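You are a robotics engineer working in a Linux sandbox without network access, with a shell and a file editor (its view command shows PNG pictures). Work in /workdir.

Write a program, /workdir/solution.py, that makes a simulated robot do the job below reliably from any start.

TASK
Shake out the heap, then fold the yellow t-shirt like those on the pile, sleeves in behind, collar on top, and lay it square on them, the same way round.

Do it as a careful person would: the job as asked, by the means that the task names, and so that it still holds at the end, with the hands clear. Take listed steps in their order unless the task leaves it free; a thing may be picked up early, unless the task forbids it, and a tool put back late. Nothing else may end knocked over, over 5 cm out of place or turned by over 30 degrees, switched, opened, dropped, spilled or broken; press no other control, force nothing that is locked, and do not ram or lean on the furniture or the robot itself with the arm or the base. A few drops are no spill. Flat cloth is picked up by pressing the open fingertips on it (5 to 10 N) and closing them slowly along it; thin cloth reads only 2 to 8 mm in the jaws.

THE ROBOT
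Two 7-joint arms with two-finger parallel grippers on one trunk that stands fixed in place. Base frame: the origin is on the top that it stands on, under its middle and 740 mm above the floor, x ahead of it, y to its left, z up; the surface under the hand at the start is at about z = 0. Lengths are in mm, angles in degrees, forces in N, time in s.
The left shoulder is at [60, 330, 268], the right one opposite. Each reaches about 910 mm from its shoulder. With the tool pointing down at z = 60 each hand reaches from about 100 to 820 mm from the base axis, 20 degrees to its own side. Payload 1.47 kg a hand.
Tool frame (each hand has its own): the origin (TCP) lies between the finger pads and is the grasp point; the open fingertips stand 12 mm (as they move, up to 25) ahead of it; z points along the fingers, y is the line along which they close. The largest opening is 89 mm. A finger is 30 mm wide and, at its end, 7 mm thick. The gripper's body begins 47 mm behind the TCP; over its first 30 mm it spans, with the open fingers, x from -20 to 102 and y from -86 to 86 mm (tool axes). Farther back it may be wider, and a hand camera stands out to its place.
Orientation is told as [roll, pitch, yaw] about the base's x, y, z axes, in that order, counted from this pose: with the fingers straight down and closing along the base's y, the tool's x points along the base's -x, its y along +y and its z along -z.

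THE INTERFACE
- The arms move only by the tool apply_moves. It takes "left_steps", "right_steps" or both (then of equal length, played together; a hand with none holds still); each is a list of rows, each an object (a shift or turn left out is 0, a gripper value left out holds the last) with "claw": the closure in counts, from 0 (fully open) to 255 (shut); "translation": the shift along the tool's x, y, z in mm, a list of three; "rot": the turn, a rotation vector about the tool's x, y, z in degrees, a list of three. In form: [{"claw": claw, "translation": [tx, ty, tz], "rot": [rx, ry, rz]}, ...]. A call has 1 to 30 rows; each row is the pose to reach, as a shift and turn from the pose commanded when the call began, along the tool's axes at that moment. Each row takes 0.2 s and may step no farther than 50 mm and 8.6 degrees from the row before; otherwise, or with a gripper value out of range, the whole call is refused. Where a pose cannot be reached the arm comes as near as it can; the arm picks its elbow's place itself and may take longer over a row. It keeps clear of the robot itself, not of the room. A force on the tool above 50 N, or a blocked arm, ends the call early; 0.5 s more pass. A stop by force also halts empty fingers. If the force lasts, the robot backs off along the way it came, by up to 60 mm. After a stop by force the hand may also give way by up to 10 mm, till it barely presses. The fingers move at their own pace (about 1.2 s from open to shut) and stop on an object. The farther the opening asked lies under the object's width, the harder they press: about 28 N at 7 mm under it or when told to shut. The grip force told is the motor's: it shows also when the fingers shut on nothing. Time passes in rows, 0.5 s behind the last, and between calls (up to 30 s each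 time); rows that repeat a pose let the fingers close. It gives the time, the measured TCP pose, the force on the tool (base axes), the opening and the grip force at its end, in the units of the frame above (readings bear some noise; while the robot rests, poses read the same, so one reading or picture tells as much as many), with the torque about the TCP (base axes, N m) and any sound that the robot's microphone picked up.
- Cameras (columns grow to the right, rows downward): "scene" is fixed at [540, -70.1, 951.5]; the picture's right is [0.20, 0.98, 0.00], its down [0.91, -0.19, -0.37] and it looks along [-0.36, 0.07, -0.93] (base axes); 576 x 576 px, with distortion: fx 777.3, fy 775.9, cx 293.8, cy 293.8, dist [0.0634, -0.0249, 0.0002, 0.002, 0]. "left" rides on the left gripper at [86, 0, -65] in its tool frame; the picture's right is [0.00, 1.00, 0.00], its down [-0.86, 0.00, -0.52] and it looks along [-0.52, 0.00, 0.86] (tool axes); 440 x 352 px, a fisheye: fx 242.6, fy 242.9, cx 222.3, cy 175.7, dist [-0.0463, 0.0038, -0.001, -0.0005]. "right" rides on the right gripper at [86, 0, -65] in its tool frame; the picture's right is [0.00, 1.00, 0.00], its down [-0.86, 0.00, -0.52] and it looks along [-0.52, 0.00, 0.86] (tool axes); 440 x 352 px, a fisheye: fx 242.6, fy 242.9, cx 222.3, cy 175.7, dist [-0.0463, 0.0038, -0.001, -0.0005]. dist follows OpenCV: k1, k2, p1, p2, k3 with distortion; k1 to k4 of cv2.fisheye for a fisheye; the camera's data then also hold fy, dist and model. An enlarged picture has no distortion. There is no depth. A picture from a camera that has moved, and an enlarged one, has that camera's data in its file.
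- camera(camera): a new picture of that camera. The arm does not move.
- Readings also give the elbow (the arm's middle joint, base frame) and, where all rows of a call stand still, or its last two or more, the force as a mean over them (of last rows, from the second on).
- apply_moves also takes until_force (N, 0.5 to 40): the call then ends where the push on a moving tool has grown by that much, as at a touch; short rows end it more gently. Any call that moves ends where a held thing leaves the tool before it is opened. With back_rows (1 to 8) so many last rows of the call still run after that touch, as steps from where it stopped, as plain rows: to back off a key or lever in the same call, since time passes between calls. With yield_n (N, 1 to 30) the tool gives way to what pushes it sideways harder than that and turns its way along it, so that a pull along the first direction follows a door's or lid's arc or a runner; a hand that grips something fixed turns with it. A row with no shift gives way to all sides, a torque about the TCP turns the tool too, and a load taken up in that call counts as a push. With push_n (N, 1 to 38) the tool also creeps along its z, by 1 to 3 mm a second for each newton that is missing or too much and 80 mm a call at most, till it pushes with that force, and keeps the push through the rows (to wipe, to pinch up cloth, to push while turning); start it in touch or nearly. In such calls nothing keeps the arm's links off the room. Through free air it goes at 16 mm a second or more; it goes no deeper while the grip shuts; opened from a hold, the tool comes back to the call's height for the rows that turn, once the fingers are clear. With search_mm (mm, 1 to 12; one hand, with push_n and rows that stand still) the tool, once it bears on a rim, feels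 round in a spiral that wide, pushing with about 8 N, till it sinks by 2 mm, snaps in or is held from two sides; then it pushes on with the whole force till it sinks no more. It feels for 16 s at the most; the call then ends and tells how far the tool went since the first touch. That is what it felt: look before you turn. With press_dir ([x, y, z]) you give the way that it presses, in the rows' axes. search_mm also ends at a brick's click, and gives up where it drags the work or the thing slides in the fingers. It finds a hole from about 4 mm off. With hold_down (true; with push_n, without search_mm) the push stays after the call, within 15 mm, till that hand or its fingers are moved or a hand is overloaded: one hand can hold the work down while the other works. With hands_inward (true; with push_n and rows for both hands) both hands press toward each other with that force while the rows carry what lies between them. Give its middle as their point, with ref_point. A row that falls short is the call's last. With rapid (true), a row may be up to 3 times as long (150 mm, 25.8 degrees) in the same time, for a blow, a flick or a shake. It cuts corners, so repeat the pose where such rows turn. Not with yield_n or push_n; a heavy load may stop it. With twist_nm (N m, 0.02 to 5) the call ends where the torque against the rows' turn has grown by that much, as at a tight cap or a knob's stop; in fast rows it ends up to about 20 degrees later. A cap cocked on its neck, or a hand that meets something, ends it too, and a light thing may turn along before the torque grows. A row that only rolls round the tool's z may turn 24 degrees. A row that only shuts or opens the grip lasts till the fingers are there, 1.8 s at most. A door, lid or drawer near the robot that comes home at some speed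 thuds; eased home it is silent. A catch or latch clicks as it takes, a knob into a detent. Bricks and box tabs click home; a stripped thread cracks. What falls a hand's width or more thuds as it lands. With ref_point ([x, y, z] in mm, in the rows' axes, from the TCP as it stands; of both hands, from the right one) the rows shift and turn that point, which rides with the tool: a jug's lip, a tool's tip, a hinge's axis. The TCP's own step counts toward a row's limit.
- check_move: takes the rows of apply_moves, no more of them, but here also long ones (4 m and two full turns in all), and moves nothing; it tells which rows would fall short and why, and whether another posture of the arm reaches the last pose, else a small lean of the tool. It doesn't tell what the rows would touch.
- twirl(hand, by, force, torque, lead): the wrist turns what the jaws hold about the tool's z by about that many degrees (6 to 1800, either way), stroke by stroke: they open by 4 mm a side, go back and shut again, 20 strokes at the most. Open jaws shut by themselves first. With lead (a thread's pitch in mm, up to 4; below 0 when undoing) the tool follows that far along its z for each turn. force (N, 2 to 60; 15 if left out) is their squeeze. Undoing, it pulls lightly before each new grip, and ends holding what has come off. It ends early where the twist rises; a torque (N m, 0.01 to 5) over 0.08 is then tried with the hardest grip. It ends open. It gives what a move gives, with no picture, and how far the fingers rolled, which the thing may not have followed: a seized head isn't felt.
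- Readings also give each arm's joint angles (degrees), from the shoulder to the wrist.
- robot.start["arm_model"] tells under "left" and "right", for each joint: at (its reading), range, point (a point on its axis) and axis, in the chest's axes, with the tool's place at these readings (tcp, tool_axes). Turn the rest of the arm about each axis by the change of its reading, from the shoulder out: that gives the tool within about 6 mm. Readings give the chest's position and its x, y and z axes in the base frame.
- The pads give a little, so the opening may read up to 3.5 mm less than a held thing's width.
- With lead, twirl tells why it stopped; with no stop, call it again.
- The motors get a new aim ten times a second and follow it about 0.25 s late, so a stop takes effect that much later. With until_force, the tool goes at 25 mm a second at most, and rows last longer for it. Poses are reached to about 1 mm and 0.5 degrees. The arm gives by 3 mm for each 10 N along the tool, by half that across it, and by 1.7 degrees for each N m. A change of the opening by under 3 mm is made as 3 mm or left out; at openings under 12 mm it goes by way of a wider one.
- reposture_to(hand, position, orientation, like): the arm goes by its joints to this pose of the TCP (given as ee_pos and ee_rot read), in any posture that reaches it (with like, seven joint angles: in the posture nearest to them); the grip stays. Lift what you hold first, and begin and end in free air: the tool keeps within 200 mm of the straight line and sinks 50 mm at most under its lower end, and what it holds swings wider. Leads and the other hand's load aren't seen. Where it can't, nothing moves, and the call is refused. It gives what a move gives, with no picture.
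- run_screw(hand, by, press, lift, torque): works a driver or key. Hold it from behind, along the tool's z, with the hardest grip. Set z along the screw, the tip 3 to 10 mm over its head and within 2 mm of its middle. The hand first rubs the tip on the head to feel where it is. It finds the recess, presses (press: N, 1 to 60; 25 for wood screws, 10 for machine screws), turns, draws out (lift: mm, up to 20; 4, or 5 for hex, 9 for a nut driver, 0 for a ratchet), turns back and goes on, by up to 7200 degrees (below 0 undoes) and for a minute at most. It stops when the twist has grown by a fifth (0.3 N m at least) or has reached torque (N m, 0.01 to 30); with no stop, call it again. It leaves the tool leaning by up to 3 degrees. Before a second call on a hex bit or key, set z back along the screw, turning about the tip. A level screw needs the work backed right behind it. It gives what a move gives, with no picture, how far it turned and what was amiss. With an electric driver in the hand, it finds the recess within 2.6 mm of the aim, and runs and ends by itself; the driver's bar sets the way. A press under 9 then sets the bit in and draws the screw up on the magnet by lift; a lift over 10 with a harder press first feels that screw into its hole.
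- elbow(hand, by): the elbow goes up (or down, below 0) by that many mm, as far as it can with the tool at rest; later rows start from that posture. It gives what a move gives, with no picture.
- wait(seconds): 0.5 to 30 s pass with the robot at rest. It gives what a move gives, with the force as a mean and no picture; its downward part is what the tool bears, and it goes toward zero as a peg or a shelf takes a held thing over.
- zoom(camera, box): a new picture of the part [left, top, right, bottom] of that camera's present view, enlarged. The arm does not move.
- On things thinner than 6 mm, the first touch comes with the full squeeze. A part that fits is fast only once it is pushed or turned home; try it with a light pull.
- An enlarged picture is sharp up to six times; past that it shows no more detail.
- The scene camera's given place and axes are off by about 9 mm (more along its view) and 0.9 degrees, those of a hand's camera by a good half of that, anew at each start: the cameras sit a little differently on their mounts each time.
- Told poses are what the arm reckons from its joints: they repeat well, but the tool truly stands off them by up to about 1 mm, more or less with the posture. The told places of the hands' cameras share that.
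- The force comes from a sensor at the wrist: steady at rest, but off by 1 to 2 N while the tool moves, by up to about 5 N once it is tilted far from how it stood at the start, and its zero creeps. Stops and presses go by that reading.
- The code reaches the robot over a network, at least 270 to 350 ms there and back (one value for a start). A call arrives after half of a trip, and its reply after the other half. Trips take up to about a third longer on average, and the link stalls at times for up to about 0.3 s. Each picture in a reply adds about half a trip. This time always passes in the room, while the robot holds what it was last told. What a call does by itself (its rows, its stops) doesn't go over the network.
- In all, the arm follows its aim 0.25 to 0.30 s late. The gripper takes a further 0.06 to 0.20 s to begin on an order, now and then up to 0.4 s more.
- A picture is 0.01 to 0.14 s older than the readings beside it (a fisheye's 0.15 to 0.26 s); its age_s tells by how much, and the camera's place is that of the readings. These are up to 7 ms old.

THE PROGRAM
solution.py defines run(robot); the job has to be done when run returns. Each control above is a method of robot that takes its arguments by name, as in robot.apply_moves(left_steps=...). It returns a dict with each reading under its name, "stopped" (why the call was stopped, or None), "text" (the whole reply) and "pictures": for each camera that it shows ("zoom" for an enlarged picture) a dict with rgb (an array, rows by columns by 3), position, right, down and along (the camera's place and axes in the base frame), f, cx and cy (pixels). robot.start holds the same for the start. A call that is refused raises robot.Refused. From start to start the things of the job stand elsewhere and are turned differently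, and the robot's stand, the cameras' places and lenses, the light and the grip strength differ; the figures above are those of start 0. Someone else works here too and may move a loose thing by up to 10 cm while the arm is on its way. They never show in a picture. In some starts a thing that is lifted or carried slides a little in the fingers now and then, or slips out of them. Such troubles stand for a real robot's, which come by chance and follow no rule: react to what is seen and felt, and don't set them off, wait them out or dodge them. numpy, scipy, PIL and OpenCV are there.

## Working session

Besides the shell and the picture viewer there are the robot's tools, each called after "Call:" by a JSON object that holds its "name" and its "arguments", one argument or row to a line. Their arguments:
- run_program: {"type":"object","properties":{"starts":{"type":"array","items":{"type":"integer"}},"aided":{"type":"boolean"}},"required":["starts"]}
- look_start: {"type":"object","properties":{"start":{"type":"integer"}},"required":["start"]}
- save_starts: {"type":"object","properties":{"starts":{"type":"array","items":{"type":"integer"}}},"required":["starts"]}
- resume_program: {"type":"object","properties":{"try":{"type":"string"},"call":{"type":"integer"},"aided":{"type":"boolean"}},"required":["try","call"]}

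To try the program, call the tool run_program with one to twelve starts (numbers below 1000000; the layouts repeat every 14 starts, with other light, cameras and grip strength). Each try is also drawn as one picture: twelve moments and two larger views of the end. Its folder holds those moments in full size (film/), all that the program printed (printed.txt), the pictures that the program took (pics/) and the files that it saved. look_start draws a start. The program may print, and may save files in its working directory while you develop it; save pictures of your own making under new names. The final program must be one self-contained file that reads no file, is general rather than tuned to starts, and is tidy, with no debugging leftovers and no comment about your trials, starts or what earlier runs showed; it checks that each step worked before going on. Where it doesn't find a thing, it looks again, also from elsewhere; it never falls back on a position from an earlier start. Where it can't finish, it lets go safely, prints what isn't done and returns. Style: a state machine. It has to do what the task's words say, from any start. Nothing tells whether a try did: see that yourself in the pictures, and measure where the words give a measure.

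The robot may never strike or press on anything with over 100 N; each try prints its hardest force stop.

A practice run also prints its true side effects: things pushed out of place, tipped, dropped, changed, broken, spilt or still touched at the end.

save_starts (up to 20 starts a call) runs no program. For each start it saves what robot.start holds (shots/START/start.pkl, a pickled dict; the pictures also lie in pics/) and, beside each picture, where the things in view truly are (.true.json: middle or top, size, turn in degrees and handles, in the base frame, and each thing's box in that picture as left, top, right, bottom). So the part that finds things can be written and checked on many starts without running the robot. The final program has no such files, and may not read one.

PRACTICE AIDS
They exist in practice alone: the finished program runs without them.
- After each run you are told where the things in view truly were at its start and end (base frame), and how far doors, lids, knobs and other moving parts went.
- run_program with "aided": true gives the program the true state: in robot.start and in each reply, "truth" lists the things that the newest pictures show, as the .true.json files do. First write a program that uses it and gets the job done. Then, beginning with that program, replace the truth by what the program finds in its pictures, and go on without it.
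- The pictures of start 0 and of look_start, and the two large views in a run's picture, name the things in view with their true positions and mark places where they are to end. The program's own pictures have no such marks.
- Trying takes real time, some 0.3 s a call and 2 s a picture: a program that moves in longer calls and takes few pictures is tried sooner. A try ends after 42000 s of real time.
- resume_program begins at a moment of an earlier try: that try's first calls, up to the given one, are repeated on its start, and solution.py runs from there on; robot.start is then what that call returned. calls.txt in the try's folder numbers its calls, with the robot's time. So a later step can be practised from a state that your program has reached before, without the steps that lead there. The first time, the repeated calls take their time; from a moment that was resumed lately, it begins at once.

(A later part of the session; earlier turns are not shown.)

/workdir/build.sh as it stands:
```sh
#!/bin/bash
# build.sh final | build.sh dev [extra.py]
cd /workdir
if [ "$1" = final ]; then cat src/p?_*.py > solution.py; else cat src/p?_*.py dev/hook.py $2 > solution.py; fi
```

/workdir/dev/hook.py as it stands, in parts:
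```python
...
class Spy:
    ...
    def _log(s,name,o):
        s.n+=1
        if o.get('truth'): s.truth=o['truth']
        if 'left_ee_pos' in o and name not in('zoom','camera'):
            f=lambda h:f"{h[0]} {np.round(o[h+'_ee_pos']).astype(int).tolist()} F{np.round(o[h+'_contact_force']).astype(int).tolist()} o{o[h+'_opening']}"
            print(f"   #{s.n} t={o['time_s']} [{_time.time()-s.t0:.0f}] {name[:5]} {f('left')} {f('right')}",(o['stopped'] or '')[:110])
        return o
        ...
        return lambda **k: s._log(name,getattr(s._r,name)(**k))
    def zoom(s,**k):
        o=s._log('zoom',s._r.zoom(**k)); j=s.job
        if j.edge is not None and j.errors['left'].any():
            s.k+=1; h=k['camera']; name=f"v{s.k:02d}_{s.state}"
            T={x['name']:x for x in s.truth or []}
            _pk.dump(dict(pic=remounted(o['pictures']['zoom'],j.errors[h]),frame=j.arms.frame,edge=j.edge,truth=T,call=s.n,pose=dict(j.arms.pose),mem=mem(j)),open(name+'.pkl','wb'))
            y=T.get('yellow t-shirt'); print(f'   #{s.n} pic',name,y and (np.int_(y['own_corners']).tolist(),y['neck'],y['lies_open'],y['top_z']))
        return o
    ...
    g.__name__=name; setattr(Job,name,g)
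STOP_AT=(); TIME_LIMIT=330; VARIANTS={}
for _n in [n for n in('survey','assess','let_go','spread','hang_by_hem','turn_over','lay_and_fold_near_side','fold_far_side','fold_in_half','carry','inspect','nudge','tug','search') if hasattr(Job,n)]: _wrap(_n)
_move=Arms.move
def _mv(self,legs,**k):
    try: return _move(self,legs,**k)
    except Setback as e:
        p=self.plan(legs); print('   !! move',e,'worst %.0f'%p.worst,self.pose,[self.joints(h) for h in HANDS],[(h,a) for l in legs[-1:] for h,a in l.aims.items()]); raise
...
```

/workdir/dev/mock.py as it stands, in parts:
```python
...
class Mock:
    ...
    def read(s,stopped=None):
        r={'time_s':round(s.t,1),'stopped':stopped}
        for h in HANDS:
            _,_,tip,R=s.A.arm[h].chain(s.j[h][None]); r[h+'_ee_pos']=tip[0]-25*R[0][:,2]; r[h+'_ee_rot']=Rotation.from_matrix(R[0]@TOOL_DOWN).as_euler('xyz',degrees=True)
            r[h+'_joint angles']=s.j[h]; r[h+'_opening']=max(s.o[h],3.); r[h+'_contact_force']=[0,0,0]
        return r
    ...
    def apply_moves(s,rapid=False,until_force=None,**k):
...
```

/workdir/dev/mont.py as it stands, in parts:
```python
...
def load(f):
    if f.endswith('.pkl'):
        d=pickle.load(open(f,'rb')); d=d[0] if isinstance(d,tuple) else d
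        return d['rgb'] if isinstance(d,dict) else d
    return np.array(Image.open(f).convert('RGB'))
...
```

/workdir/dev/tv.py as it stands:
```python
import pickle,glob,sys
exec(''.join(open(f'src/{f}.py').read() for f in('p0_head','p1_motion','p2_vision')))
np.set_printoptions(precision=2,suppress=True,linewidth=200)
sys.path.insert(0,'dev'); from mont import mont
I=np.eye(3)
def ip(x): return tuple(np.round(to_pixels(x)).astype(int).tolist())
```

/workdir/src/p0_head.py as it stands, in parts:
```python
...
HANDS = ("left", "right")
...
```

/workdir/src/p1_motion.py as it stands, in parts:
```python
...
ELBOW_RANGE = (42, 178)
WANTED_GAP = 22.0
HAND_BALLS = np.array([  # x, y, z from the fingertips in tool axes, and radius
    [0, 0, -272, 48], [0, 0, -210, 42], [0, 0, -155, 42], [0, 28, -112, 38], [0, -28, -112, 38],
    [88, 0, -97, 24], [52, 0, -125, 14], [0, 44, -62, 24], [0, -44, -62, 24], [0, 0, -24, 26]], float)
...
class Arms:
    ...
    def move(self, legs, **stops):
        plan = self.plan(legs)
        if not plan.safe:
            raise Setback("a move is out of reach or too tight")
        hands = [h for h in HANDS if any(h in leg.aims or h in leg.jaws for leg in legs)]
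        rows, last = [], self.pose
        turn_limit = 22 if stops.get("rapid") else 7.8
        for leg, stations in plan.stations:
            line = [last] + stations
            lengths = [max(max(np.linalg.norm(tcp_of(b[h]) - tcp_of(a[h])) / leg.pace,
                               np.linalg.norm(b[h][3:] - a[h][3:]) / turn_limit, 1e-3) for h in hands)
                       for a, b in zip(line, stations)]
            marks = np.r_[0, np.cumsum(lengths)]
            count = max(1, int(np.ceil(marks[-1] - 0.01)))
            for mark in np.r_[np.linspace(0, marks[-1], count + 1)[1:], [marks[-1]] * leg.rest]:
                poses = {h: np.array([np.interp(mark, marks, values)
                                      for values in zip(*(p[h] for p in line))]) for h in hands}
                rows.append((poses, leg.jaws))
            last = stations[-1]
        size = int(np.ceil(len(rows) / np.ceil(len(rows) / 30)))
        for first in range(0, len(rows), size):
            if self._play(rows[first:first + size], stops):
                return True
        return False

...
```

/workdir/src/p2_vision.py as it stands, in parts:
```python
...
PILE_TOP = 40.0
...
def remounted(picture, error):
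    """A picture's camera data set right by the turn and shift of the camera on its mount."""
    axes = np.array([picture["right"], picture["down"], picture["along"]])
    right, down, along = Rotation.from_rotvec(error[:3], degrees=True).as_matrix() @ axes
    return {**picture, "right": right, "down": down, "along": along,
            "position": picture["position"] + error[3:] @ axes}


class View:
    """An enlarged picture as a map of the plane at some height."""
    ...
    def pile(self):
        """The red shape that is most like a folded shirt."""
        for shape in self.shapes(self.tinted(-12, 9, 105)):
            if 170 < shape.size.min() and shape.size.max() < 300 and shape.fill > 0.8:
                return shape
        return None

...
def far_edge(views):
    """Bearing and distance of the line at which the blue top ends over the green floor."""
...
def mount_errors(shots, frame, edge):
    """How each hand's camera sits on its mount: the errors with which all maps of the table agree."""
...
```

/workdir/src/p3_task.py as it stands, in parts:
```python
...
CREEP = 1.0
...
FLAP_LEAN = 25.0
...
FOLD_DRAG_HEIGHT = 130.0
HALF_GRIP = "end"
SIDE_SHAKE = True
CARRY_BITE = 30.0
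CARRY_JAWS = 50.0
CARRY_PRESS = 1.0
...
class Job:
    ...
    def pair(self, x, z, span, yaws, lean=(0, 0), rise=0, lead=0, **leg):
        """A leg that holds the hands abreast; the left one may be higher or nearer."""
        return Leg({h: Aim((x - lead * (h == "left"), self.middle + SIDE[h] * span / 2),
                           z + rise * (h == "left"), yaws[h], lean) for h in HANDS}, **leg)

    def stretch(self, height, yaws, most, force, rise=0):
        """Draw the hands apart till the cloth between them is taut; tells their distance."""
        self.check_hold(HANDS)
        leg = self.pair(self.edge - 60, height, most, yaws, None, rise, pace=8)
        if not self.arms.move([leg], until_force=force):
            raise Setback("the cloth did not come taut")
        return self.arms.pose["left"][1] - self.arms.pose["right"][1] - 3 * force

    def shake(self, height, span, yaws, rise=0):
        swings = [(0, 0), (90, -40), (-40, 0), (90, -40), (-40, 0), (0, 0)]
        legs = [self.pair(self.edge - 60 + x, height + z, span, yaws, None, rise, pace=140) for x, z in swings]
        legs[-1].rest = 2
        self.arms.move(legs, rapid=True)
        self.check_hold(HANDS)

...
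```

```bash
cd /workdir; cut -c1-420 /tmp/mock/log0.txt | head -60; grep -n -A3 -B6 '!!\|carry:' /tmp/mock/log7.txt | cut -c1-500 | head -40;  grep -n -A3 -B6 '!!\|carry:' /tmp/mock/log8.txt | cut -c1-500 | head -40
```

```text
== survey
   #1 t=3 [0] repos l [314, 0, 444] F[0, 0, 0] o88.0 r [563, -258, 357] F[0, 0, 0] o88.0 
   #2 t=6 [0] repos l [314, 0, 444] F[0, 0, 0] o88.0 r [500, -380, 365] F[0, 0, 0] o88.0 
   #3 t=7.0 [0] apply l [314, 0, 447] F[0, 0, 0] o88.0 r [500, -380, 365] F[0, 0, 0] o88.0 
   #6 t=12.1 [0] apply l [219, 140, 357] F[0, 0, 0] o88.0 r [624, -96, 355] F[0, 0, 0] o88.0 
   #8 t=17.2 [1] apply l [246, 113, 287] F[0, 0, 0] o88.0 r [624, -96, 355] F[0, 0, 0] o88.0 
   #10 t=22.6 [1] apply l [101, 427, 355] F[0, 0, 0] o88.0 r [304, 56, 407] F[0, 0, 0] o88.0 
   #12 t=26.5 [1] apply l [101, 427, 355] F[0, 0, 0] o88.0 r [296, 60, 326] F[0, 0, 0] o88.0 
   #14 t=29.7 [4] apply l [101, 427, 355] F[0, 0, 0] o88.0 r [500, -246, 366] F[0, 0, 0] o88.8 
   #15 pic v01_survey None
   edge 404 mid -139 pile [ 142.8 -528.3] 203 228 [-1.  -0.1] {'left': array([ 0. , -0. ,  0. , -0.1, -0.1, -0.2]), 'right': array([ 0. ,  0. ,  0. ,  0.1, -0.1, -0. ])}
== assess
   #16 t=32.8 [4] apply l [239, 56, 467] F[0, 0, 0] o88.8 r [624, -96, 355] F[0, 0, 0] o88.8 
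   #17 t=35.8 [4] repos l [239, 56, 464] F[0, 0, 0] o88.8 r [624, -96, 355] F[0, 0, 0] o88.8 
   #18 t=38.8 [4] repos l [239, 56, 464] F[0, 0, 0] o88.8 r [624, -96, 355] F[0, 0, 0] o88.8 
   #19 pic v02_assess None
   shape 26140 [ 276.2 -292.9] [164.3 209.9] fill 0.76 print 0 [0.25, 0.27, 0.31, 0.42]
   cross w -39 len -5452 skew 89.7 rough 23/5202/5045 near 161 ang 0.7
== spread
   #20 t=40.8 [5] apply l [239, 56, 464] F[0, 0, 0] o88.8 r [691, -167, 356] F[0, 0, 0] o88.8 
   #21 t=46.9 [5] apply l [321, -77, 25] F[0, 0, 0] o3.0 r [691, -167, 356] F[0, 0, 0] o88.8 
   #22 t=52.9 [5] apply l [96, 229, 147] F[0, 0, 0] o3.0 r [691, -167, 356] F[0, 0, 0] o88.8 
   #23 t=55.6 [5] apply l [96, 229, 147] F[0, 0, 0] o3.0 r [345, -40, 425] F[0, 0, 0] o88.8 
   #24 pic v03_spread None
   #25 t=60.7 [6] apply l [96, 229, 147] F[0, 0, 0] o3.0 r [389, -83, 25] F[0, 0, 0] o3.0 
   #26 t=64.0 [6] apply l [235, 251, 505] F[0, 0, 0] o3.0 r [445, 36, 506] F[0, 0, 0] o3.0 
   !! move a move is out of reach or too tight worst -76 {'left': array([343.6,  10.8, 480. ,   0. ,   0. ,  78.5]), 'right': array([ 343.6, -289.2,  480. ,    8. ,    0. ,  174.2])} [array([ 53.7, -42.6, -11.2, 102.8,  -8.6, 119. , -15.3]), array([ 31.9,  18.6,  18.4,  48. ,  -6.6, 106.1,   7.5])] [('left', Aim(xy=(343.59441934156774, np.float64(170.82363180271435)), z=480, yaw=78.45330945407275, lean=None, level=Fa
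spread: a move is out of reach or too tight
== let_go
   #27 t=67.6 [6] apply l [87, 88, 115] F[0, 0, 0] o3.0 r [290, -105, 117] F[0, 0, 0] o3.0 
   #28 t=69.9 [6] apply l [87, 88, 235] F[0, 0, 0] o34.47529411764705 r [292, -103, 237] F[0, 0, 0] o34.47529411764705 
== assess
   #29 t=73.5 [6] apply l [239, 56, 467] F[0, 0, 0] o88.8 r [624, -96, 355] F[0, 0, 0] o88.8 
   #30 t=76.5 [6] repos l [239, 56, 464] F[0, 0, 0] o88.8 r [624, -96, 355] F[0, 0, 0] o88.8 
   #31 pic v04_assess None
   shape 26140 [ 276.2 -292.9] [164.3 209.9] fill 0.76 print 0 [0.25, 0.27, 0.31, 0.42]
   cross w -39 len -5452 skew 89.7 rough 23/5202/5045 near 161 ang 0.7
== spread
   #32 t=78.7 [6] apply l [239, 56, 464] F[0, 0, 0] o88.8 r [729, -210, 357] F[0, 0, 0] o88.8 
   #33 t=84.9 [7] apply l [483, 23, 25] F[0, 0, 0] o3.0 r [729, -210, 357] F[0, 0, 0] o88.8 
   #34 t=91.2 [7] apply l [96, 229, 147] F[0, 0, 0] o3.0 r [729, -210, 357] F[0, 0, 0] o88.8 
   #35 t=94.0 [7] apply l [96, 229, 147] F[0, 0, 0] o3.0 r [345, -40, 425] F[0, 0, 0] o88.8 
   #36 pic v05_spread None
   #37 t=99.2 [7] apply l [96, 229, 147] F[0, 0, 0] o3.0 r [389, -83, 25] F[0, 0, 0] o3.0 
   #38 t=102.4 [7] apply l [235, 251, 505] F[0, 0, 0] o3.0 r [445, 36, 506] F[0, 0, 0] o3.0 
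   !! move a move is out of reach or too tight worst -77 {'left': array([343.6,  10.8, 480. ,   0. ,   0. ,  67.7]), 'right': array([ 343.6, -289.2,  480. ,    8. ,    0. ,  174.2])} [array([ 56.5, -43. , -12.2, 102.7,  -9.5, 119.3, -24.3]), array([ 24.1,  19.9,  31.5,  47.8, -11.9, 106.6,   9.9])] [('left', Aim(xy=(343.59441934156774, np.float64(170.82363180271435)), z=480, yaw=67.74559561945694, lean=None, level=Fa
spread: a move is out of reach or too tight
== let_go
   #39 t=106.1 [8] apply l [87, 88, 115] F[0, 0, 0] o3.0 r [290, -105, 117] F[0, 0, 0] o3.0 
   #40 t=108.3 [8] apply l [87, 88, 235] F[0, 0, 0] o34.47529411764705 r [292, -103, 237] F[0, 0, 0] o34.47529411764705 
== assess
   #41 t=112.2 [8] apply l [239, 56, 467] F[0, 0, 0] o88.8 r [624, -96, 355] F[0, 0, 0] o88.8 
   #42 t=115.2 [8] repos l [239, 56, 464] F[0, 0, 0] o88.8 r [624, -96, 355] F[0, 0, 0] o88.8 
   #43 t=118.2 [8] repos l [239, 56, 464] F[0, 0, 0] o88.8 r [624, -96, 355] F[0, 0, 0] o88.8 
   #44 pic v06_assess None
   shape 26140 [ 276.2 -292.9] [164.3 209.9] fill 0.76 print 0 [0.25, 0.27, 0.31, 0.42]
   cross w -39 len -5452 skew 89.7 rough 23/5202/5045 near 161 ang 0.7
== spread
   #45 t=119.7 [8] apply l [239, 56, 464] F[0, 0, 0] o88.8 r [624, -96, 355] F[0, 0, 0] o88.8 
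   #46 t=124.6 [8] apply l [315, 39, 25] F[0, 0, 0] o3.0 r [624, -96, 355] F[0, 0, 0] o88.8 
74-   #60 pic v08_assess None
75-   shape 47865 [216.  128.8] [238.5 201. ] fill 1.00 print 0 [0.27, 0.27, 0.27, 0.27]
76-   cross w 201 len 238 skew 0.1 rough 0/1/0 near 115 ang 0.0
77-== carry
78-   #61 t=171.2 [15] apply l [424, 370, 355] F[0, 0, 0] o88.8 r [209, -569, 365] F[0, 0, 0] o88.8 
79-   #62 pic v09_carry None
80:carry: the cloth is out of reach
81-== let_go
82-   #63 t=173.1 [15] apply l [424, 370, 356] F[0, 0, 0] o40.39529411764706 r [209, -569, 366] F[0, 0, 0] o40.39529411764706 
83-   #64 t=174.4 [15] apply l [424, 370, 356] F[0, 0, 0] o40.39529411764706 r [212, -569, 366] F[0, 0, 0] o40.39529411764706 
76-   cross w 199 len 239 skew 0.6 rough 1/1/0 near 116 ang -0.5
77-== carry
78-   #61 t=170.2 [15] apply l [424, 370, 355] F[0, 0, 0] o88.8 r [235, -584, 365] F[0, 0, 0] o88.8 
79-   #62 pic v09_carry None
80-   #63 t=175.9 [15] apply l [424, 370, 355] F[0, 0, 0] o88.8 r [222, -178, 209] F[0, 0, 0] o50.14588235294117 
81-   #64 t=181.2 [15] apply l [424, 370, 355] F[0, 0, 0] o88.8 r [216, 40, 25] F[0, 0, 0] o3.0 
82:   !! move a move is out of reach or too tight worst -10 {'left': array([423.8, 370. , 330. ,   0. ,   0. , 180. ]), 'right': array([216. ,  39.5,   0.4,   0. ,  -0. , 360. ])} [array([ 55.2, -34.2, -44.1, 116.2, -23. ,  89.8,  16.6]), array([  68.3,   10.6,   -1.1,  143.4,    0.5,   26. , -113.3])] [('right', Aim(xy=array([  77.3, -581.6]), z=np.float64(283.5), yaw=268.72696685791016, lean=array([-15. ,   0.3]), level=False))]
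83:carry: a move is out of reach or too tight
84-== let_go
85-   #65 t=182.6 [16] apply l [424, 370, 356] F[0, 0, 0] o40.39529411764706 r [216, 40, 25] F[0, 0, 0] o3.0 
86-   #66 t=183.7 [16] apply l [424, 370, 356] F[0, 0, 0] o40.39529411764706 r [216, 40, 25] F[0, 0, 0] o3.0 
```

```bash
cd /workdir; cat > /tmp/t_cal.py <<'E'
exec(open('dev/tv.py').read())
import time
for d in sorted(glob.glob('runs/010_*')):
    c=pickle.load(open(d+'/cal.pkl','rb')); raw,ang,E,truth=c
    F=Rotation.from_euler('z',-ang,degrees=True).as_matrix(); t=time.time()
    er=mount_errors(raw[:6],F,E)
    e=far_edge([View(remounted(p,er[h]),I,0) for h,p in raw[:6]])
    T={x['name']:x for x in truth} if isinstance(truth,list) else truth
    out=[]
    for h,p in raw[6:]:
        pl=View(remounted(p,er[h]),I,PILE_TOP).pile()
        if pl is not None: out.append((h,pl.centre.round(),pl.size.round()))
    print(d,'%.1fs'%(time.time()-t),np.round(e,1),er['left'],er['right'],out)
E
python3 /tmp/t_cal.py
```

```text
runs/010_start0 2.7s [ 45.  402.3] [ 0.16  0.52 -0.79  2.02 -1.48 -0.02] [-0.46  0.1  -0.05  3.29  4.65 -3.16] [('right', array([ 478., -269.]), array([228., 202.]))]
runs/010_start1 3.0s [  0.  505.3] [ 0.58  0.1  -0.13  2.57  5.29 -3.39] [-0.01 -0.55 -0.08  6.8  -4.63 -4.88] [('right', array([ 261., -483.]), array([201., 229.]))]
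runs/010_start10 2.8s [  0.2 505.4] [ 0.01 -0.32 -0.09 -3.19  4.19  0.45] [-0.11 -0.51  0.32 -4.3   7.44 -8.46] [('right', array([ 300., -332.]), array([202., 231.]))]
runs/010_start11 2.7s [  0.3 453.5] [ 0.46 -0.39  0.12 -2.33 -3.92 -3.5 ] [ 0.52 -0.3  -0.32  4.69  0.6  -3.9 ] [('right', array([ 220., -576.]), array([229., 203.]))]
runs/010_start12 3.0s [  0.2 506.2] [ 0.02 -0.42  0.16 -4.88  0.83 -1.64] [-0.13 -0.27  0.37 -1.27  2.1  -7.46] [('right', array([ 326., -337.]), array([202., 228.]))]
runs/010_start18 2.7s [  0.2 504.2] [ 0.2  -0.65  0.03  0.3   5.63  6.76] [ 0.28 -0.49 -0.04  0.57 -0.43 -9.17] [('right', array([ 291., -329.]), array([226., 202.]))]
runs/010_start24 2.8s [  0.1 504.8] [  0.68  -0.57  -0.27   1.98   1.75 -10.59] [-0.83  0.05  0.44 -4.71  1.89  3.08] [('right', array([ 299., -332.]), array([202., 230.]))]
runs/010_start3 2.8s [  0.  504.3] [-0.09  0.63 -0.41 -3.09  4.52  2.46] [ 0.29  0.23  0.34  3.58  5.22 -5.66] [('right', array([ 286., -332.]), array([206., 232.]))]
runs/010_start32 2.7s [  0.1 504.7] [ 0.25 -0.32 -0.05 -3.35  9.21  0.47] [  0.17  -0.8   -0.51  -2.8    0.27 -16.13] [('right', array([ 290., -328.]), array([229., 202.]))]
runs/010_start6 2.8s [  0.2 504. ] [ 0.5  -0.18  0.44  2.96  3.68 -2.  ] [ 0.12 -0.94 -0.38 -4.8  -0.64 -5.68] [('right', array([ 268., -433.]), array([203., 232.]))]
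runs/010_start7 2.7s [  0.2 454.9] [ 0.13 -0.15  0.37  3.94  2.97 -6.1 ] [ 0.36 -0.55 -0.39 -7.16 -6.25  1.12] [('right', array([ 175., -571.]), array([231., 206.]))]
runs/010_start8 2.7s [  0.6 453.2] [ 0.15  0.45  0.31  5.24  2.52 10.73] [ 0.36 -0.55  0.68 -7.48 -3.53 -7.82] [('right', array([ 202., -585.]), array([202., 228.]))]
```

```bash
cd /workdir; python3 - <<'E'
import re
p='src/p3_task.py'; s=open(p).read()
s=s.replace("leg = self.pair(self.edge - 60, height, most, yaws, None, rise, pace=8)","leg = self.pair(self.edge - 60, height, most, yaws, rise=rise, pace=8)")
open(p,'w').write(s)
p='src/p1_motion.py'; s=open(p).read()
s=s.replace("size = int(np.ceil(len(rows) / np.ceil(len(rows) / 30)))","size = int(np.ceil(len(rows) / np.ceil(len(rows) / MOST_ROWS)))")
s=s.replace("WANTED_GAP = 22.0\n","WANTED_GAP = 22.0\nMOST_ROWS = 30\n")
open(p,'w').write(s)
p='dev/hook.py'; s=open(p).read()
s=s.replace("""    def zoom(s,**k):""","""    def apply_moves(s,**k):
        o=s._log('apply_moves',s._r.apply_moves(**k))
        if s.state in SNAP and not hasattr(s._r,'mock') and any(s.job.arms.jaws[h]<36 for h in HANDS):
            q=s._log('camera',s._r.camera(camera='scene')); cv2.imwrite(f'snap{s.n:03d}_{s.state[:10]}.jpg',q['pictures']['scene']['rgb'][...,::-1])
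        return o
    def zoom(s,**k):""")
s=s.replace("STOP_AT=(); TIME_LIMIT=330; VARIANTS={}","STOP_AT=(); TIME_LIMIT=330; VARIANTS={}; SPLIT=(); SNAP=('spread','hang_by_hem','turn_over','lay_and_fold_near_side','fold_far_side','fold_in_half','carry')")
s=s.replace("""def _mv(self,legs,**k):
""","""def _mv(self,legs,**k):
    globals()['MOST_ROWS']=8 if self.robot.state in SPLIT and not k and any(self.jaws[h]==0 for h in HANDS) else 30
""")
open(p,'w').write(s)
E
cat > dev/x11.py <<'E'
TIME_LIMIT=270
_S=('lay_and_fold_near_side','fold_far_side','fold_in_half','carry')
VARIANTS={
 101:dict(SPLIT=_S), #3
 102:dict(HALF_GRIP='side',SPLIT=_S), #4
 108:dict(HALF_GRIP='diag',SIDE_SHAKE=False,SPLIT=_S), #10
 110:dict(CREEP=0.0), #12
 99:dict(CREEP=0.5,HALF_GRIP='side',FLAP_LEAN=0.), #1
 100:dict(CREEP=0.0,HALF_GRIP='diag',SIDE_SHAKE=False), #2
 103:dict(FOLD_DRAG_HEIGHT=90.,CARRY_BITE=45.,CARRY_JAWS=70.), #5
 104:dict(FLAP_LEAN=38.,HALF_GRIP='side',CARRY_PRESS=3.), #6
 107:dict(SIDE_SHAKE=False,CARRY_BITE=20.), #9
 111:dict(CREEP=0.5,HALF_GRIP='diag',CARRY_BITE=55.,CARRY_JAWS=80.), #13
 109:dict(), #11
 98:dict(CREEP=0.5), #0
}
E
./build.sh dev dev/x11.py; python3 dev/mock.py 0,3
```

```text
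0 cpu 15 sim 231 survey spread let_go spread let_go spread let_go spread let_go spread let_go | Not done: the shirt is not shaken out and folded.
     {'survey': [99, 9, 20, 15, 14], 'assess': [99, 28, 28, 14, 22], 'spread': [89, 12, 16, 20, 17], 'let_go': [99, 32, 15, 0, 23]}
3 cpu 17 sim 197 survey spread hang_b lay_an fold_f fold_i carry inspec | The shirt lies folded on the pile.
     {'survey': [99, 99, 27, 27, 15], 'assess': [30, 21, 30, 15, 22], 'spread': [99, 24, 22, 22, 24], 'hang_by_': [20, 45, 19, 14, 17], 'lay_and_': [99, 19, 33, 22, 17], 'fold_far': [99, 37, 45, 13, 9], 'fold_in_': [17, 29, 46, 25, 16], 'carry': [59, 99, 24, 13, 35], 'inspect': [99, 99, 44, 0, 14]}
```

```bash
cd /workdir; grep -m2 -B3 -A1 '!!' /tmp/mock/log0.txt | cut -c1-700
```

```text
   #25 t=60.7 [6] apply l [96, 229, 147] F[0, 0, 0] o3.0 r [389, -83, 25] F[0, 0, 0] o3.0 
   #26 t=64.0 [6] apply l [235, 251, 505] F[0, 0, 0] o3.0 r [445, 36, 506] F[0, 0, 0] o3.0 
   #27 t=66.8 [6] apply l [179, 307, 505] F[0, 0, 0] o3.0 r [500, -22, 507] F[0, 0, 0] o3.0 touch
   !! move a move is out of reach or too tight worst -68 {'left': array([343.6,  90.8, 480. ,   0. ,   0. ,  78.5]), 'right': array([ 343.6, -369.2,  480. ,   12. ,    0. ,  174.2])} [array([ 52.1, -53.4,  -9.3, 105.6,  -9.4, 127. , -15.7]), array([22.5, 13.8, 15.6, 56.2, -2.1, 98.5, -2.5])] [('left', Aim(xy=(343.59441934156774, np.float64(84.82310240941021)), z=480, yaw=78.45330945407275, lean=None, level=False)), ('right', Aim(xy=(343.59441934156774, np.float64(-363.1758388039815)), z=480, yaw=174.192095186909, lean=None, level=False))]
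spread: a move is out of reach or too tight
--
   #38 t=102.0 [8] apply l [96, 229, 147] F[0, 0, 0] o3.0 r [389, -83, 25] F[0, 0, 0] o3.0 
   #39 t=105.3 [8] apply l [235, 251, 505] F[0, 0, 0] o3.0 r [445, 36, 506] F[0, 0, 0] o3.0 
   #40 t=108.1 [8] apply l [179, 307, 505] F[0, 0, 0] o3.0 r [500, -22, 507] F[0, 0, 0] o3.0 touch
   !! move a move is out of reach or too tight worst -70 {'left': array([343.6,  90.8, 480. ,   0. ,  -0. ,  67.7]), 'right': array([ 343.6, -369.2,  480. ,   12. ,    0. ,  174.2])} [array([ 54.7, -53.7,  -9.8, 105.5,  -9.9, 127.4, -24.4]), array([12.3, 14.9, 30. , 56.2, -6.5, 98.8, -0.2])] [('left', Aim(xy=(343.59441934156774, np.float64(84.82315424088472)), z=480, yaw=67.74559561945694, lean=None, level=False)), ('right', Aim(xy=(343.59441934156774, np.float64(-363.175890635456)), z=480, yaw=174.192095186909, lean=None, level=False))]
spread: a move is out of reach or too tight
```

```bash
cd /workdir; python3 - <<'E'
p='src/p3_task.py'; s=open(p).read()
s=s.replace("legs = [self.pair(self.edge - 60 + x, height + z, span, yaws, None, rise, pace=140) for x, z in swings]","legs = [self.pair(self.edge - 60 + x, height + z, span, yaws, rise=rise, pace=140) for x, z in swings]")
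open(p,'w').write(s)
E
./build.sh dev dev/x11.py; python3 dev/mock.py 0;  grep -m2 -B3 -A1 '!!' /tmp/mock/log0.txt | cut -c1-700
```

```text
0 cpu 20 sim 277 survey spread hang_b let_go spread hang_b let_go spread | Not done: dev time limit.
     {'survey': [99, 9, 20, 15, 14], 'assess': [99, 28, 18, 14, 16], 'spread': [89, 14, 16, 24, 17], 'hang_by_': [65, 29, 20, 15, 23], 'let_go': [88, 29, 4, 14, 17]}
```

```bash
cd /workdir; grep -m1 -A14 '== hang' /tmp/mock/log0.txt | cut -c1-300
```

```text
== hang_by_hem
   #35 t=92.6 [9] apply l [219, 210, 213] F[0, 0, 0] o42.484705882352934 r [451, -44, 187] F[0, 0, 0] o42.484705882352934 
   #36 t=97.0 [9] apply l [230, 244, 27] F[0, 0, 0] o3.0 r [386, -10, 25] F[0, 0, 0] o3.0 
   #37 t=100.3 [9] apply l [234, 252, 515] F[0, 0, 0] o3.0 r [443, 33, 517] F[0, 0, 0] o3.0 
   #38 t=103.3 [10] apply l [234, 252, 515] F[0, 0, 0] o3.0 r [443, 33, 517] F[0, 0, 0] o3.0 
   #39 t=109.2 [10] apply l [112, 129, 155] F[0, 0, 0] o3.0 r [328, -83, 156] F[0, 0, 0] o3.0 
   #40 t=111.4 [10] apply l [112, 129, 275] F[0, 0, 0] o34.47529411764705 r [328, -83, 156] F[0, 0, 0] o3.0 
   #41 t=117.1 [10] apply l [218, 77, 467] F[0, 0, 0] o88.8 r [328, -83, 156] F[0, 0, 0] o3.0 
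   #42 pic v05_hang_by_hem None
hang_by_hem: the cloth is out of reach
== let_go
   #43 t=119.0 [11] apply l [218, 77, 468] F[0, 0, 0] o40.39529411764706 r [328, -83, 156] F[0, 0, 0] o3.0 
   #44 t=120.1 [11] apply l [220, 80, 467] F[0, 0, 0] o40.39529411764706 r [328, -83, 156] F[0, 0, 0] o3.0 
   #45 t=122.7 [11] apply l [101, 427, 355] F[0, 0, 0] o40.39529411764706 r [328, -83, 156] F[0, 0, 0] o3.0 
   #46 t=128.0 [11] apply l [101, 427, 355] F[0, 0, 0] o40.39529411764706 r [188, -8, 116] F[0, 0, 0] o3.0 
```

```bash
cd /workdir; sed -i 's/ 98:dict(CREEP=0.5), #0/ 105:dict(CREEP=0.5), #7/' dev/x11.py; ./build.sh dev dev/x11.py; python3 -c "import ast;ast.parse(open('solution.py').read())"
```

```text
(no output)
```

Call:
{"name": "run_program", "arguments": {
  "starts": [101,102,108,110,99,100,103,104,107,111,109,105],
  "aided": true
}}

```text
start 101: the program ran to its end; ended at 280 s after 83 calls; force stops 0; side effects: none; picture: runs/011_start101/film.png
truly, at the start (base frame, mm): yellow t-shirt middle [359.0, -59.0, 30.0], its own corners (two of the hem, then the upper outer ends) [[440.0, -55.0, 2.0], [361.0, -28.0, 4.0], [345.0, 27.0, 1.0], [439.0, -127.0, 1.0]], the middle of its top edge [257.0, -65.0, 9.0], 18% lying open; folded red t-shirt middle [281.0, -333.0, 31.0], turned 89.0 degrees; folded grey t-shirt middle [284.0, -336.0, 10.0], turned 87.0 degrees; black thumb nut middle [372.0, -477.0, 7.0], turned 0.0 degrees; black thumb nut middle [432.0, -477.0, 7.0], turned 0.0 degrees
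truly, at the end (base frame, mm): yellow t-shirt middle [225.0, 16.0, 11.0], its own corners (two of the hem, then the upper outer ends) [[165.0, -278.0, 12.0], [254.0, -53.0, 13.0], [172.0, 292.0, 21.0], [429.0, -87.0, 3.0]], the middle of its top edge [319.0, 174.0, 3.0], 49% lying open; folded red t-shirt middle [293.0, -350.0, 31.0], turned 93.0 degrees; black thumb nut middle [432.0, -477.0, 7.0], turned 0.0 degrees; black thumb nut middle [372.0, -477.0, 7.0], turned 0.0 degrees; folded grey t-shirt middle [288.0, -343.0, 10.0], turned 88.0 degrees; new element middle [446.0, -630.0, 19.0], turned 90.0 degrees
0 [2289] apply l [172, -157, 186] F[0, 0, 0] o50.1 r [480, -539, 358] F[0, 0, 0] o40.0 
   #65 t=216.7 [2291] apply l [172, -157, 186] F[0, 0, 0] o50.1 r [477, -340, 356] F[0, 0, 0] o40.0 
   #66 t=222.4 [2295] apply l [223, 30, 116] F[0, 0, 0] o50.1 r [477, -340, 356] F[0, 0, 0] o40.0 
   #67 t=224.7 [2297] apply l [222, 29, 236] F[0, 0, 0] o34.8 r [477, -340, 356] F[0, 0, 0] o40.0 
== assess
   #68 t=227.0 [2298] apply l [284, 39, 469] F[-1, 0, 0] o88.8 r [477, -340, 356] F[0, 0, 0] o88.8 
   #69 pic v09_assess ([[271, -181, 2], [139, -215, 2], [319, 97, 1], [302, 186, 1]], [139.0, 243.0, 40.0], 0.39, 53.0)
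   shape 67522 [221.4  24.5] [211.5 484.6] fill 0.66 print 0 [0.28, 0.3, 0.3, 0.31]
   cross w 124 len 475 skew 15.0 rough 4/27/7 near 121 ang 3.5
== spread
   #70 t=228.7 [2300] apply l [285, 40, 467] F[0, 0, 0] o88.8 r [477, -340, 356] F[0, 0, 0] o88.8 
   #71 t=236.3 [2350] apply l [301, 89, 28] F[-1, 0, 5] o3.6 r [477, -340, 356] F[0, 0, 0] o88.8 
   #72 t=242.7 [2431] apply l [329, 270, 146] F[0, 0, 0] o3.6 r [478, -340, 356] F[0, 0, 0] o88.8 
   #73 t=245.0 [2461] apply l [329, 270, 146] F[0, 0, 0] o3.6 r [288, -101, 426] F[0, 0, 0] o88.8 
   #74 pic v10_spread ([[293, -122, 2], [398, -24, 1], [331, 279, 123], [329, -44, 1]], [287.0, 72.0, 2.0], 0.27, 143.0)
   #75 t=252.4 [2568] apply l [329, 270, 146] F[0, 0, 0] o3.6 r [324, -116, 28] F[-1, 2, 10] o4.0 
   #76 t=256.6 [2628] apply l [440, 182, 506] F[0, 0, -1] o3.6 r [444, -119, 504] F[0, 0, 0] o3.6 
   #77 t=262.6 [2702] apply l [438, 295, 507] F[0, -4, 0] o3.6 r [446, -232, 505] F[0, 3, 0] o4.0 stopped in row 16 (right hand): the force on the tool changed by as much as was asked; the commanded pose now 
   #78 t=265.5 [2739] apply l [440, 290, 504] F[0, -2, 0] o3.6 r [446, -226, 505] F[0, 2, 0] o4.0 
   #79 t=271.3 [2818] apply l [177, 281, 55] F[0, -2, 0] o3.6 r [184, -230, 58] F[0, 2, 0] o4.0 
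   #80 t=273.9 [2850] apply l [173, 281, 176] F[0, 1, 0] o34.8 r [183, -230, 177] F[0, 0, 0] o34.8 
== assess
   #81 t=278.0 [2857] apply l [287, 41, 466] F[-1, 0, 0] o88.4 r [478, -340, 356] F[0, 0, 0] o88.8 
   #82 t=279.8 [2859] repos l [286, 40, 467] F[-1, 0, 0] o88.4 r [477, -339, 356] F[0, 0, 0] o88.4 
   #83 pic v11_assess ([[165, -278, 12], [254, -53, 13], [172, 292, 21], [429, -87, 3]], [319.0, 174.0, 3.0], 0.49, 40.0)
   shape 86321 [283.9  12.5] [282.9 580.6] fill 0.53 print 0 [0.23, 0.26, 0.3, 0.37]
   cross w 76 len 551 skew 72.1 rough 15/74/24 near 157 ang 0.9
Not done: dev time limit.

start 102: the program ran to its end; ended at 308 s after 86 calls; force stops 0; side effects: none; picture: runs/011_start102/film.png
truly, at the start (base frame, mm): yellow t-shirt middle [360.0, -55.0, 30.0], its own corners (two of the hem, then the upper outer ends) [[441.0, -52.0, 2.0], [363.0, -24.0, 4.0], [348.0, 31.0, 1.0], [439.0, -125.0, 1.0]], the middle of its top edge [258.0, -59.0, 9.0], 18% lying open; folded red t-shirt middle [285.0, -330.0, 31.0], turned 96.0 degrees; folded grey t-shirt middle [284.0, -338.0, 10.0], turned 94.0 degrees; black thumb nut middle [372.0, -477.0, 7.0], turned 0.0 degrees; black thumb nut middle [432.0, -477.0, 7.0], turned 0.0 degrees
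truly, at the end (base frame, mm): yellow t-shirt middle [190.0, -18.0, 11.0], its own corners (two of the hem, then the upper outer ends) [[353.0, 130.0, 3.0], [169.0, 237.0, 25.0], [254.0, 5.0, 1.0], [304.0, -182.0, 1.0]], the middle of its top edge [138.0, -197.0, 8.0], 47% lying open; black thumb nut middle [432.0, -477.0, 7.0], turned 0.0 degrees; folded red t-shirt middle [273.0, -343.0, 31.0], turned 95.0 degrees; black thumb nut middle [372.0, -477.0, 7.0], turned 0.0 degrees; folded grey t-shirt middle [283.0, -369.0, 10.0], turned 93.0 degrees; new element middle [446.0, -630.0, 19.0], turned 90.0 degrees
apply l [441, 200, 505] F[0, -2, 0] o3.6 r [446, -137, 505] F[-1, 2, -1] o7.2 
   #68 t=231.4 [2469] apply l [174, 196, 54] F[0, -3, 0] o3.6 r [174, -144, 58] F[0, 2, 0] o7.2 
   #69 t=233.7 [2505] apply l [170, 195, 175] F[0, 0, 0] o34.8 r [174, -143, 177] F[0, 0, 0] o34.0 
== assess
   #70 t=239.2 [2510] apply l [288, 40, 466] F[0, 0, 0] o88.8 r [478, -341, 356] F[-1, 0, 0] o88.4 
   #71 pic v09_assess ([[167, -161, 47], [312, -228, 2], [177, -213, 1], [180, 215, 15]], [109.0, -42.0, 23.0], 0.33, 58.0)
   shape 56544 [177.4 -26.1] [204.8 466.3] fill 0.59 print 20 [0.3, 0.3, 0.34, 0.39]
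   cross w 133 len 430 skew 35.3 rough 17/13/21 near 103 ang 0.3
== spread
   #72 t=241.7 [2513] apply l [288, 40, 466] F[0, 0, 0] o88.8 r [480, -558, 358] F[0, 0, 0] o88.4 
   #73 t=257.1 [2673] apply l [302, -206, 27] F[-1, 1, 10] o3.6 r [480, -557, 359] F[0, 0, 0] o88.4 
   #74 t=264.3 [2748] apply l [331, 273, 146] F[0, 0, 0] o3.2 r [480, -557, 358] F[0, 0, 0] o88.4 
   #75 t=268.3 [2782] apply l [331, 273, 146] F[0, 0, 0] o3.2 r [293, -103, 426] F[0, 0, 0] o88.4 
   #76 pic v10_spread ([[312, 126, 2], [338, 266, 111], [251, -22, 13], [434, 19, 6]], [281.0, -58.0, 3.0], 0.39, 130.0)
   #77 t=274.5 [2836] apply l [331, 273, 146] F[0, 0, 0] o3.2 r [283, -103, 181] F[0, -1, 0] o50.4 
   #78 t=279.7 [2892] apply l [331, 273, 146] F[0, 0, 0] o3.2 r [282, -101, 29] F[0, 1, 9] o3.2 
   #79 t=284.0 [2935] apply l [442, 182, 505] F[0, 0, 0] o3.2 r [446, -120, 505] F[0, 0, -1] o3.2 
   #80 t=289.7 [2988] apply l [440, 292, 505] F[0, -4, 0] o3.6 r [447, -229, 506] F[0, 3, 0] o3.2 stopped in row 15 (left hand): the force on the tool changed by as much as was asked; the commanded pose now l
   #81 t=292.5 [3017] apply l [440, 286, 505] F[0, -2, -1] o3.2 r [447, -222, 505] F[0, 2, 0] o3.2 
   #82 t=298.4 [3073] apply l [176, 278, 55] F[0, -3, 0] o3.2 r [180, -220, 56] F[0, 3, 2] o3.2 
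   #83 t=301.0 [3093] apply l [176, 282, 177] F[0, 0, 1] o34.4 r [179, -221, 174] F[0, -1, 0] o34.0 
== assess
   #84 t=306.2 [3096] apply l [286, 40, 466] F[0, 0, 0] o88.8 r [478, -340, 356] F[-1, 0, 0] o88.8 
   #85 t=307.7 [3097] repos l [286, 41, 466] F[0, 0, 0] o88.8 r [478, -338, 356] F[0, 0, 0] o88.8 
   #86 pic v11_assess ([[353, 130, 3], [169, 237, 25], [254, 5, 1], [304, -182, 1]], [138.0, -197.0, 8.0], 0.47, 51.0)
   shape 85194 [216.5  -2.9] [537.5 240.9] fill 0.66 print 1309 [0.3, 0.31, 0.32, 0.33]
   cross w 165 len 520 skew 23.6 rough 31/48/24 near 117 ang -0.5
Not done: dev time limit.

start 108: the program ran to its end; ended at 298 s after 87 calls; force stops 0; side effects: none; picture: runs/011_start108/film.png
truly, at the start (base frame, mm): yellow t-shirt middle [344.0, -24.0, 30.0], its own corners (two of the hem, then the upper outer ends) [[425.0, -24.0, 2.0], [348.0, 7.0, 4.0], [335.0, 62.0, 1.0], [420.0, -97.0, 1.0]], the middle of its top edge [242.0, -25.0, 9.0], 18% lying open; folded red t-shirt middle [296.0, -334.0, 31.0], turned 89.0 degrees; folded grey t-shirt middle [298.0, -336.0, 10.0], turned 86.0 degrees; black thumb nut middle [372.0, -477.0, 7.0], turned 0.0 degrees; black thumb nut middle [432.0, -477.0, 7.0], turned 0.0 degrees
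truly, at the end (base frame, mm): yellow t-shirt middle [228.0, 3.0, 7.0], its own corners (two of the hem, then the upper outer ends) [[462.0, -137.0, 12.0], [413.0, 213.0, 3.0], [191.0, 227.0, 16.0], [208.0, -184.0, 3.0]], the middle of its top edge [223.0, -47.0, 6.0], 68% lying open; black thumb nut middle [432.0, -477.0, 7.0], turned 0.0 degrees; folded red t-shirt middle [296.0, -334.0, 31.0], turned 89.0 degrees; black thumb nut middle [372.0, -477.0, 7.0], turned 0.0 degrees; folded grey t-shirt middle [298.0, -336.0, 10.0], turned 86.0 degrees; new element middle [446.0, -630.0, 19.0], turned 90.0 degrees; burnt element middle [402.0, -630.0, 19.0], turned 90.0 degrees
truly, parts that move: spare sealer arm turns from 0 (shut) to 115 (open) degrees: 115 at the start, 115 to 115 on the way, 115 at the end
79] apply l [175, 198, 56] F[-1, -2, 2] o7.3 r [176, -155, 55] F[0, 2, 1] o4.3 
   #69 t=233.5 [2614] apply l [171, 201, 176] F[-1, 0, 0] o34.3 r [172, -155, 175] F[0, 0, 0] o34.3 
== assess
   #70 t=239.2 [2626] apply l [288, 33, 466] F[0, 0, 0] o88.8 r [479, -347, 355] F[0, 0, 0] o88.8 
   #71 t=240.5 [2627] repos l [288, 33, 467] F[0, 0, 0] o88.8 r [479, -346, 355] F[0, 0, 0] o88.8 
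   #72 pic v10_assess ([[293, 254, 16], [354, 39, 2], [184, -167, 14], [234, 214, 5]], [242.0, 44.0, 6.0], 0.36, 71.0)
   shape 66512 [233.3  63.6] [232.3 465.7] fill 0.61 print 1356 [0.28, 0.3, 0.32, 0.39]
   cross w 82 len 461 skew 47.0 rough 9/43/5 near 129 ang 4.4
== spread
   #73 t=243.8 [2630] apply l [288, 33, 467] F[0, 0, 0] o88.8 r [481, -497, 357] F[0, 0, 1] o88.8 
   #74 t=250.5 [2682] apply l [174, -151, 28] F[-2, 2, 9] o3.2 r [481, -497, 357] F[0, 0, 0] o88.8 
   #75 t=256.9 [2764] apply l [330, 262, 144] F[0, -1, 0] o3.2 r [481, -497, 357] F[0, 0, 0] o88.8 
   #76 t=260.7 [2810] apply l [330, 262, 145] F[0, -1, 0] o3.2 r [294, -108, 425] F[0, 0, 1] o88.8 
   #77 pic v11_spread ([[282, -39, 2], [265, 48, 4], [348, 256, 131], [346, -73, 1]], [376.0, 41.0, 36.0], 0.26, 150.0)
   #78 t=266.8 [2881] apply l [330, 262, 145] F[0, -1, 0] o3.2 r [301, -92, 194] F[0, 0, 1] o50.0 
   #79 t=272.3 [2956] apply l [330, 262, 145] F[0, -1, 0] o3.2 r [306, -86, 32] F[-1, 0, 16] o4.9 
   #80 t=275.9 [3003] apply l [442, 174, 504] F[-1, 0, 0] o3.2 r [447, -126, 505] F[0, 0, 0] o4.9 
   #81 t=279.3 [3039] apply l [441, 225, 503] F[0, -4, 0] o3.5 r [447, -177, 505] F[0, 3, 0] o4.9 stopped in row 8 (right hand): the force on the tool changed by as much as was asked; the commanded pose now l
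   #82 t=282.1 [3067] apply l [441, 220, 506] F[0, -2, 0] o3.2 r [447, -171, 506] F[0, 1, 0] o4.9 
   #83 t=288.0 [3126] apply l [171, 212, 58] F[-1, -2, -1] o3.2 r [175, -173, 56] F[0, 2, 1] o4.9 
   #84 t=290.3 [3145] apply l [171, 216, 178] F[0, 0, 0] o34.3 r [175, -173, 176] F[0, 0, 0] o34.8 
== assess
   #85 t=295.6 [3151] apply l [288, 34, 468] F[0, 0, 0] o88.8 r [478, -348, 357] F[0, 0, 0] o88.3 
   #86 t=296.9 [3152] repos l [288, 33, 467] F[0, 0, 0] o88.8 r [478, -347, 357] F[0, 0, 0] o88.3 
   #87 pic v12_assess ([[462, -137, 12], [413, 213, 3], [191, 227, 16], [208, -184, 3]], [223.0, -47.0, 6.0], 0.68, 53.0)
   shape 125311 [274.4  16.2] [349.7 461.5] fill 0.78 print 0 [0.26, 0.28, 0.29, 0.33]
   cross w 280 len 419 skew 28.9 rough 13/190/24 near 110 ang 2.6
Not done: dev time limit.

start 110: the program ran to its end; ended at 225 s after 68 calls; force stops 0; side effects: none; picture: runs/011_start110/film.png
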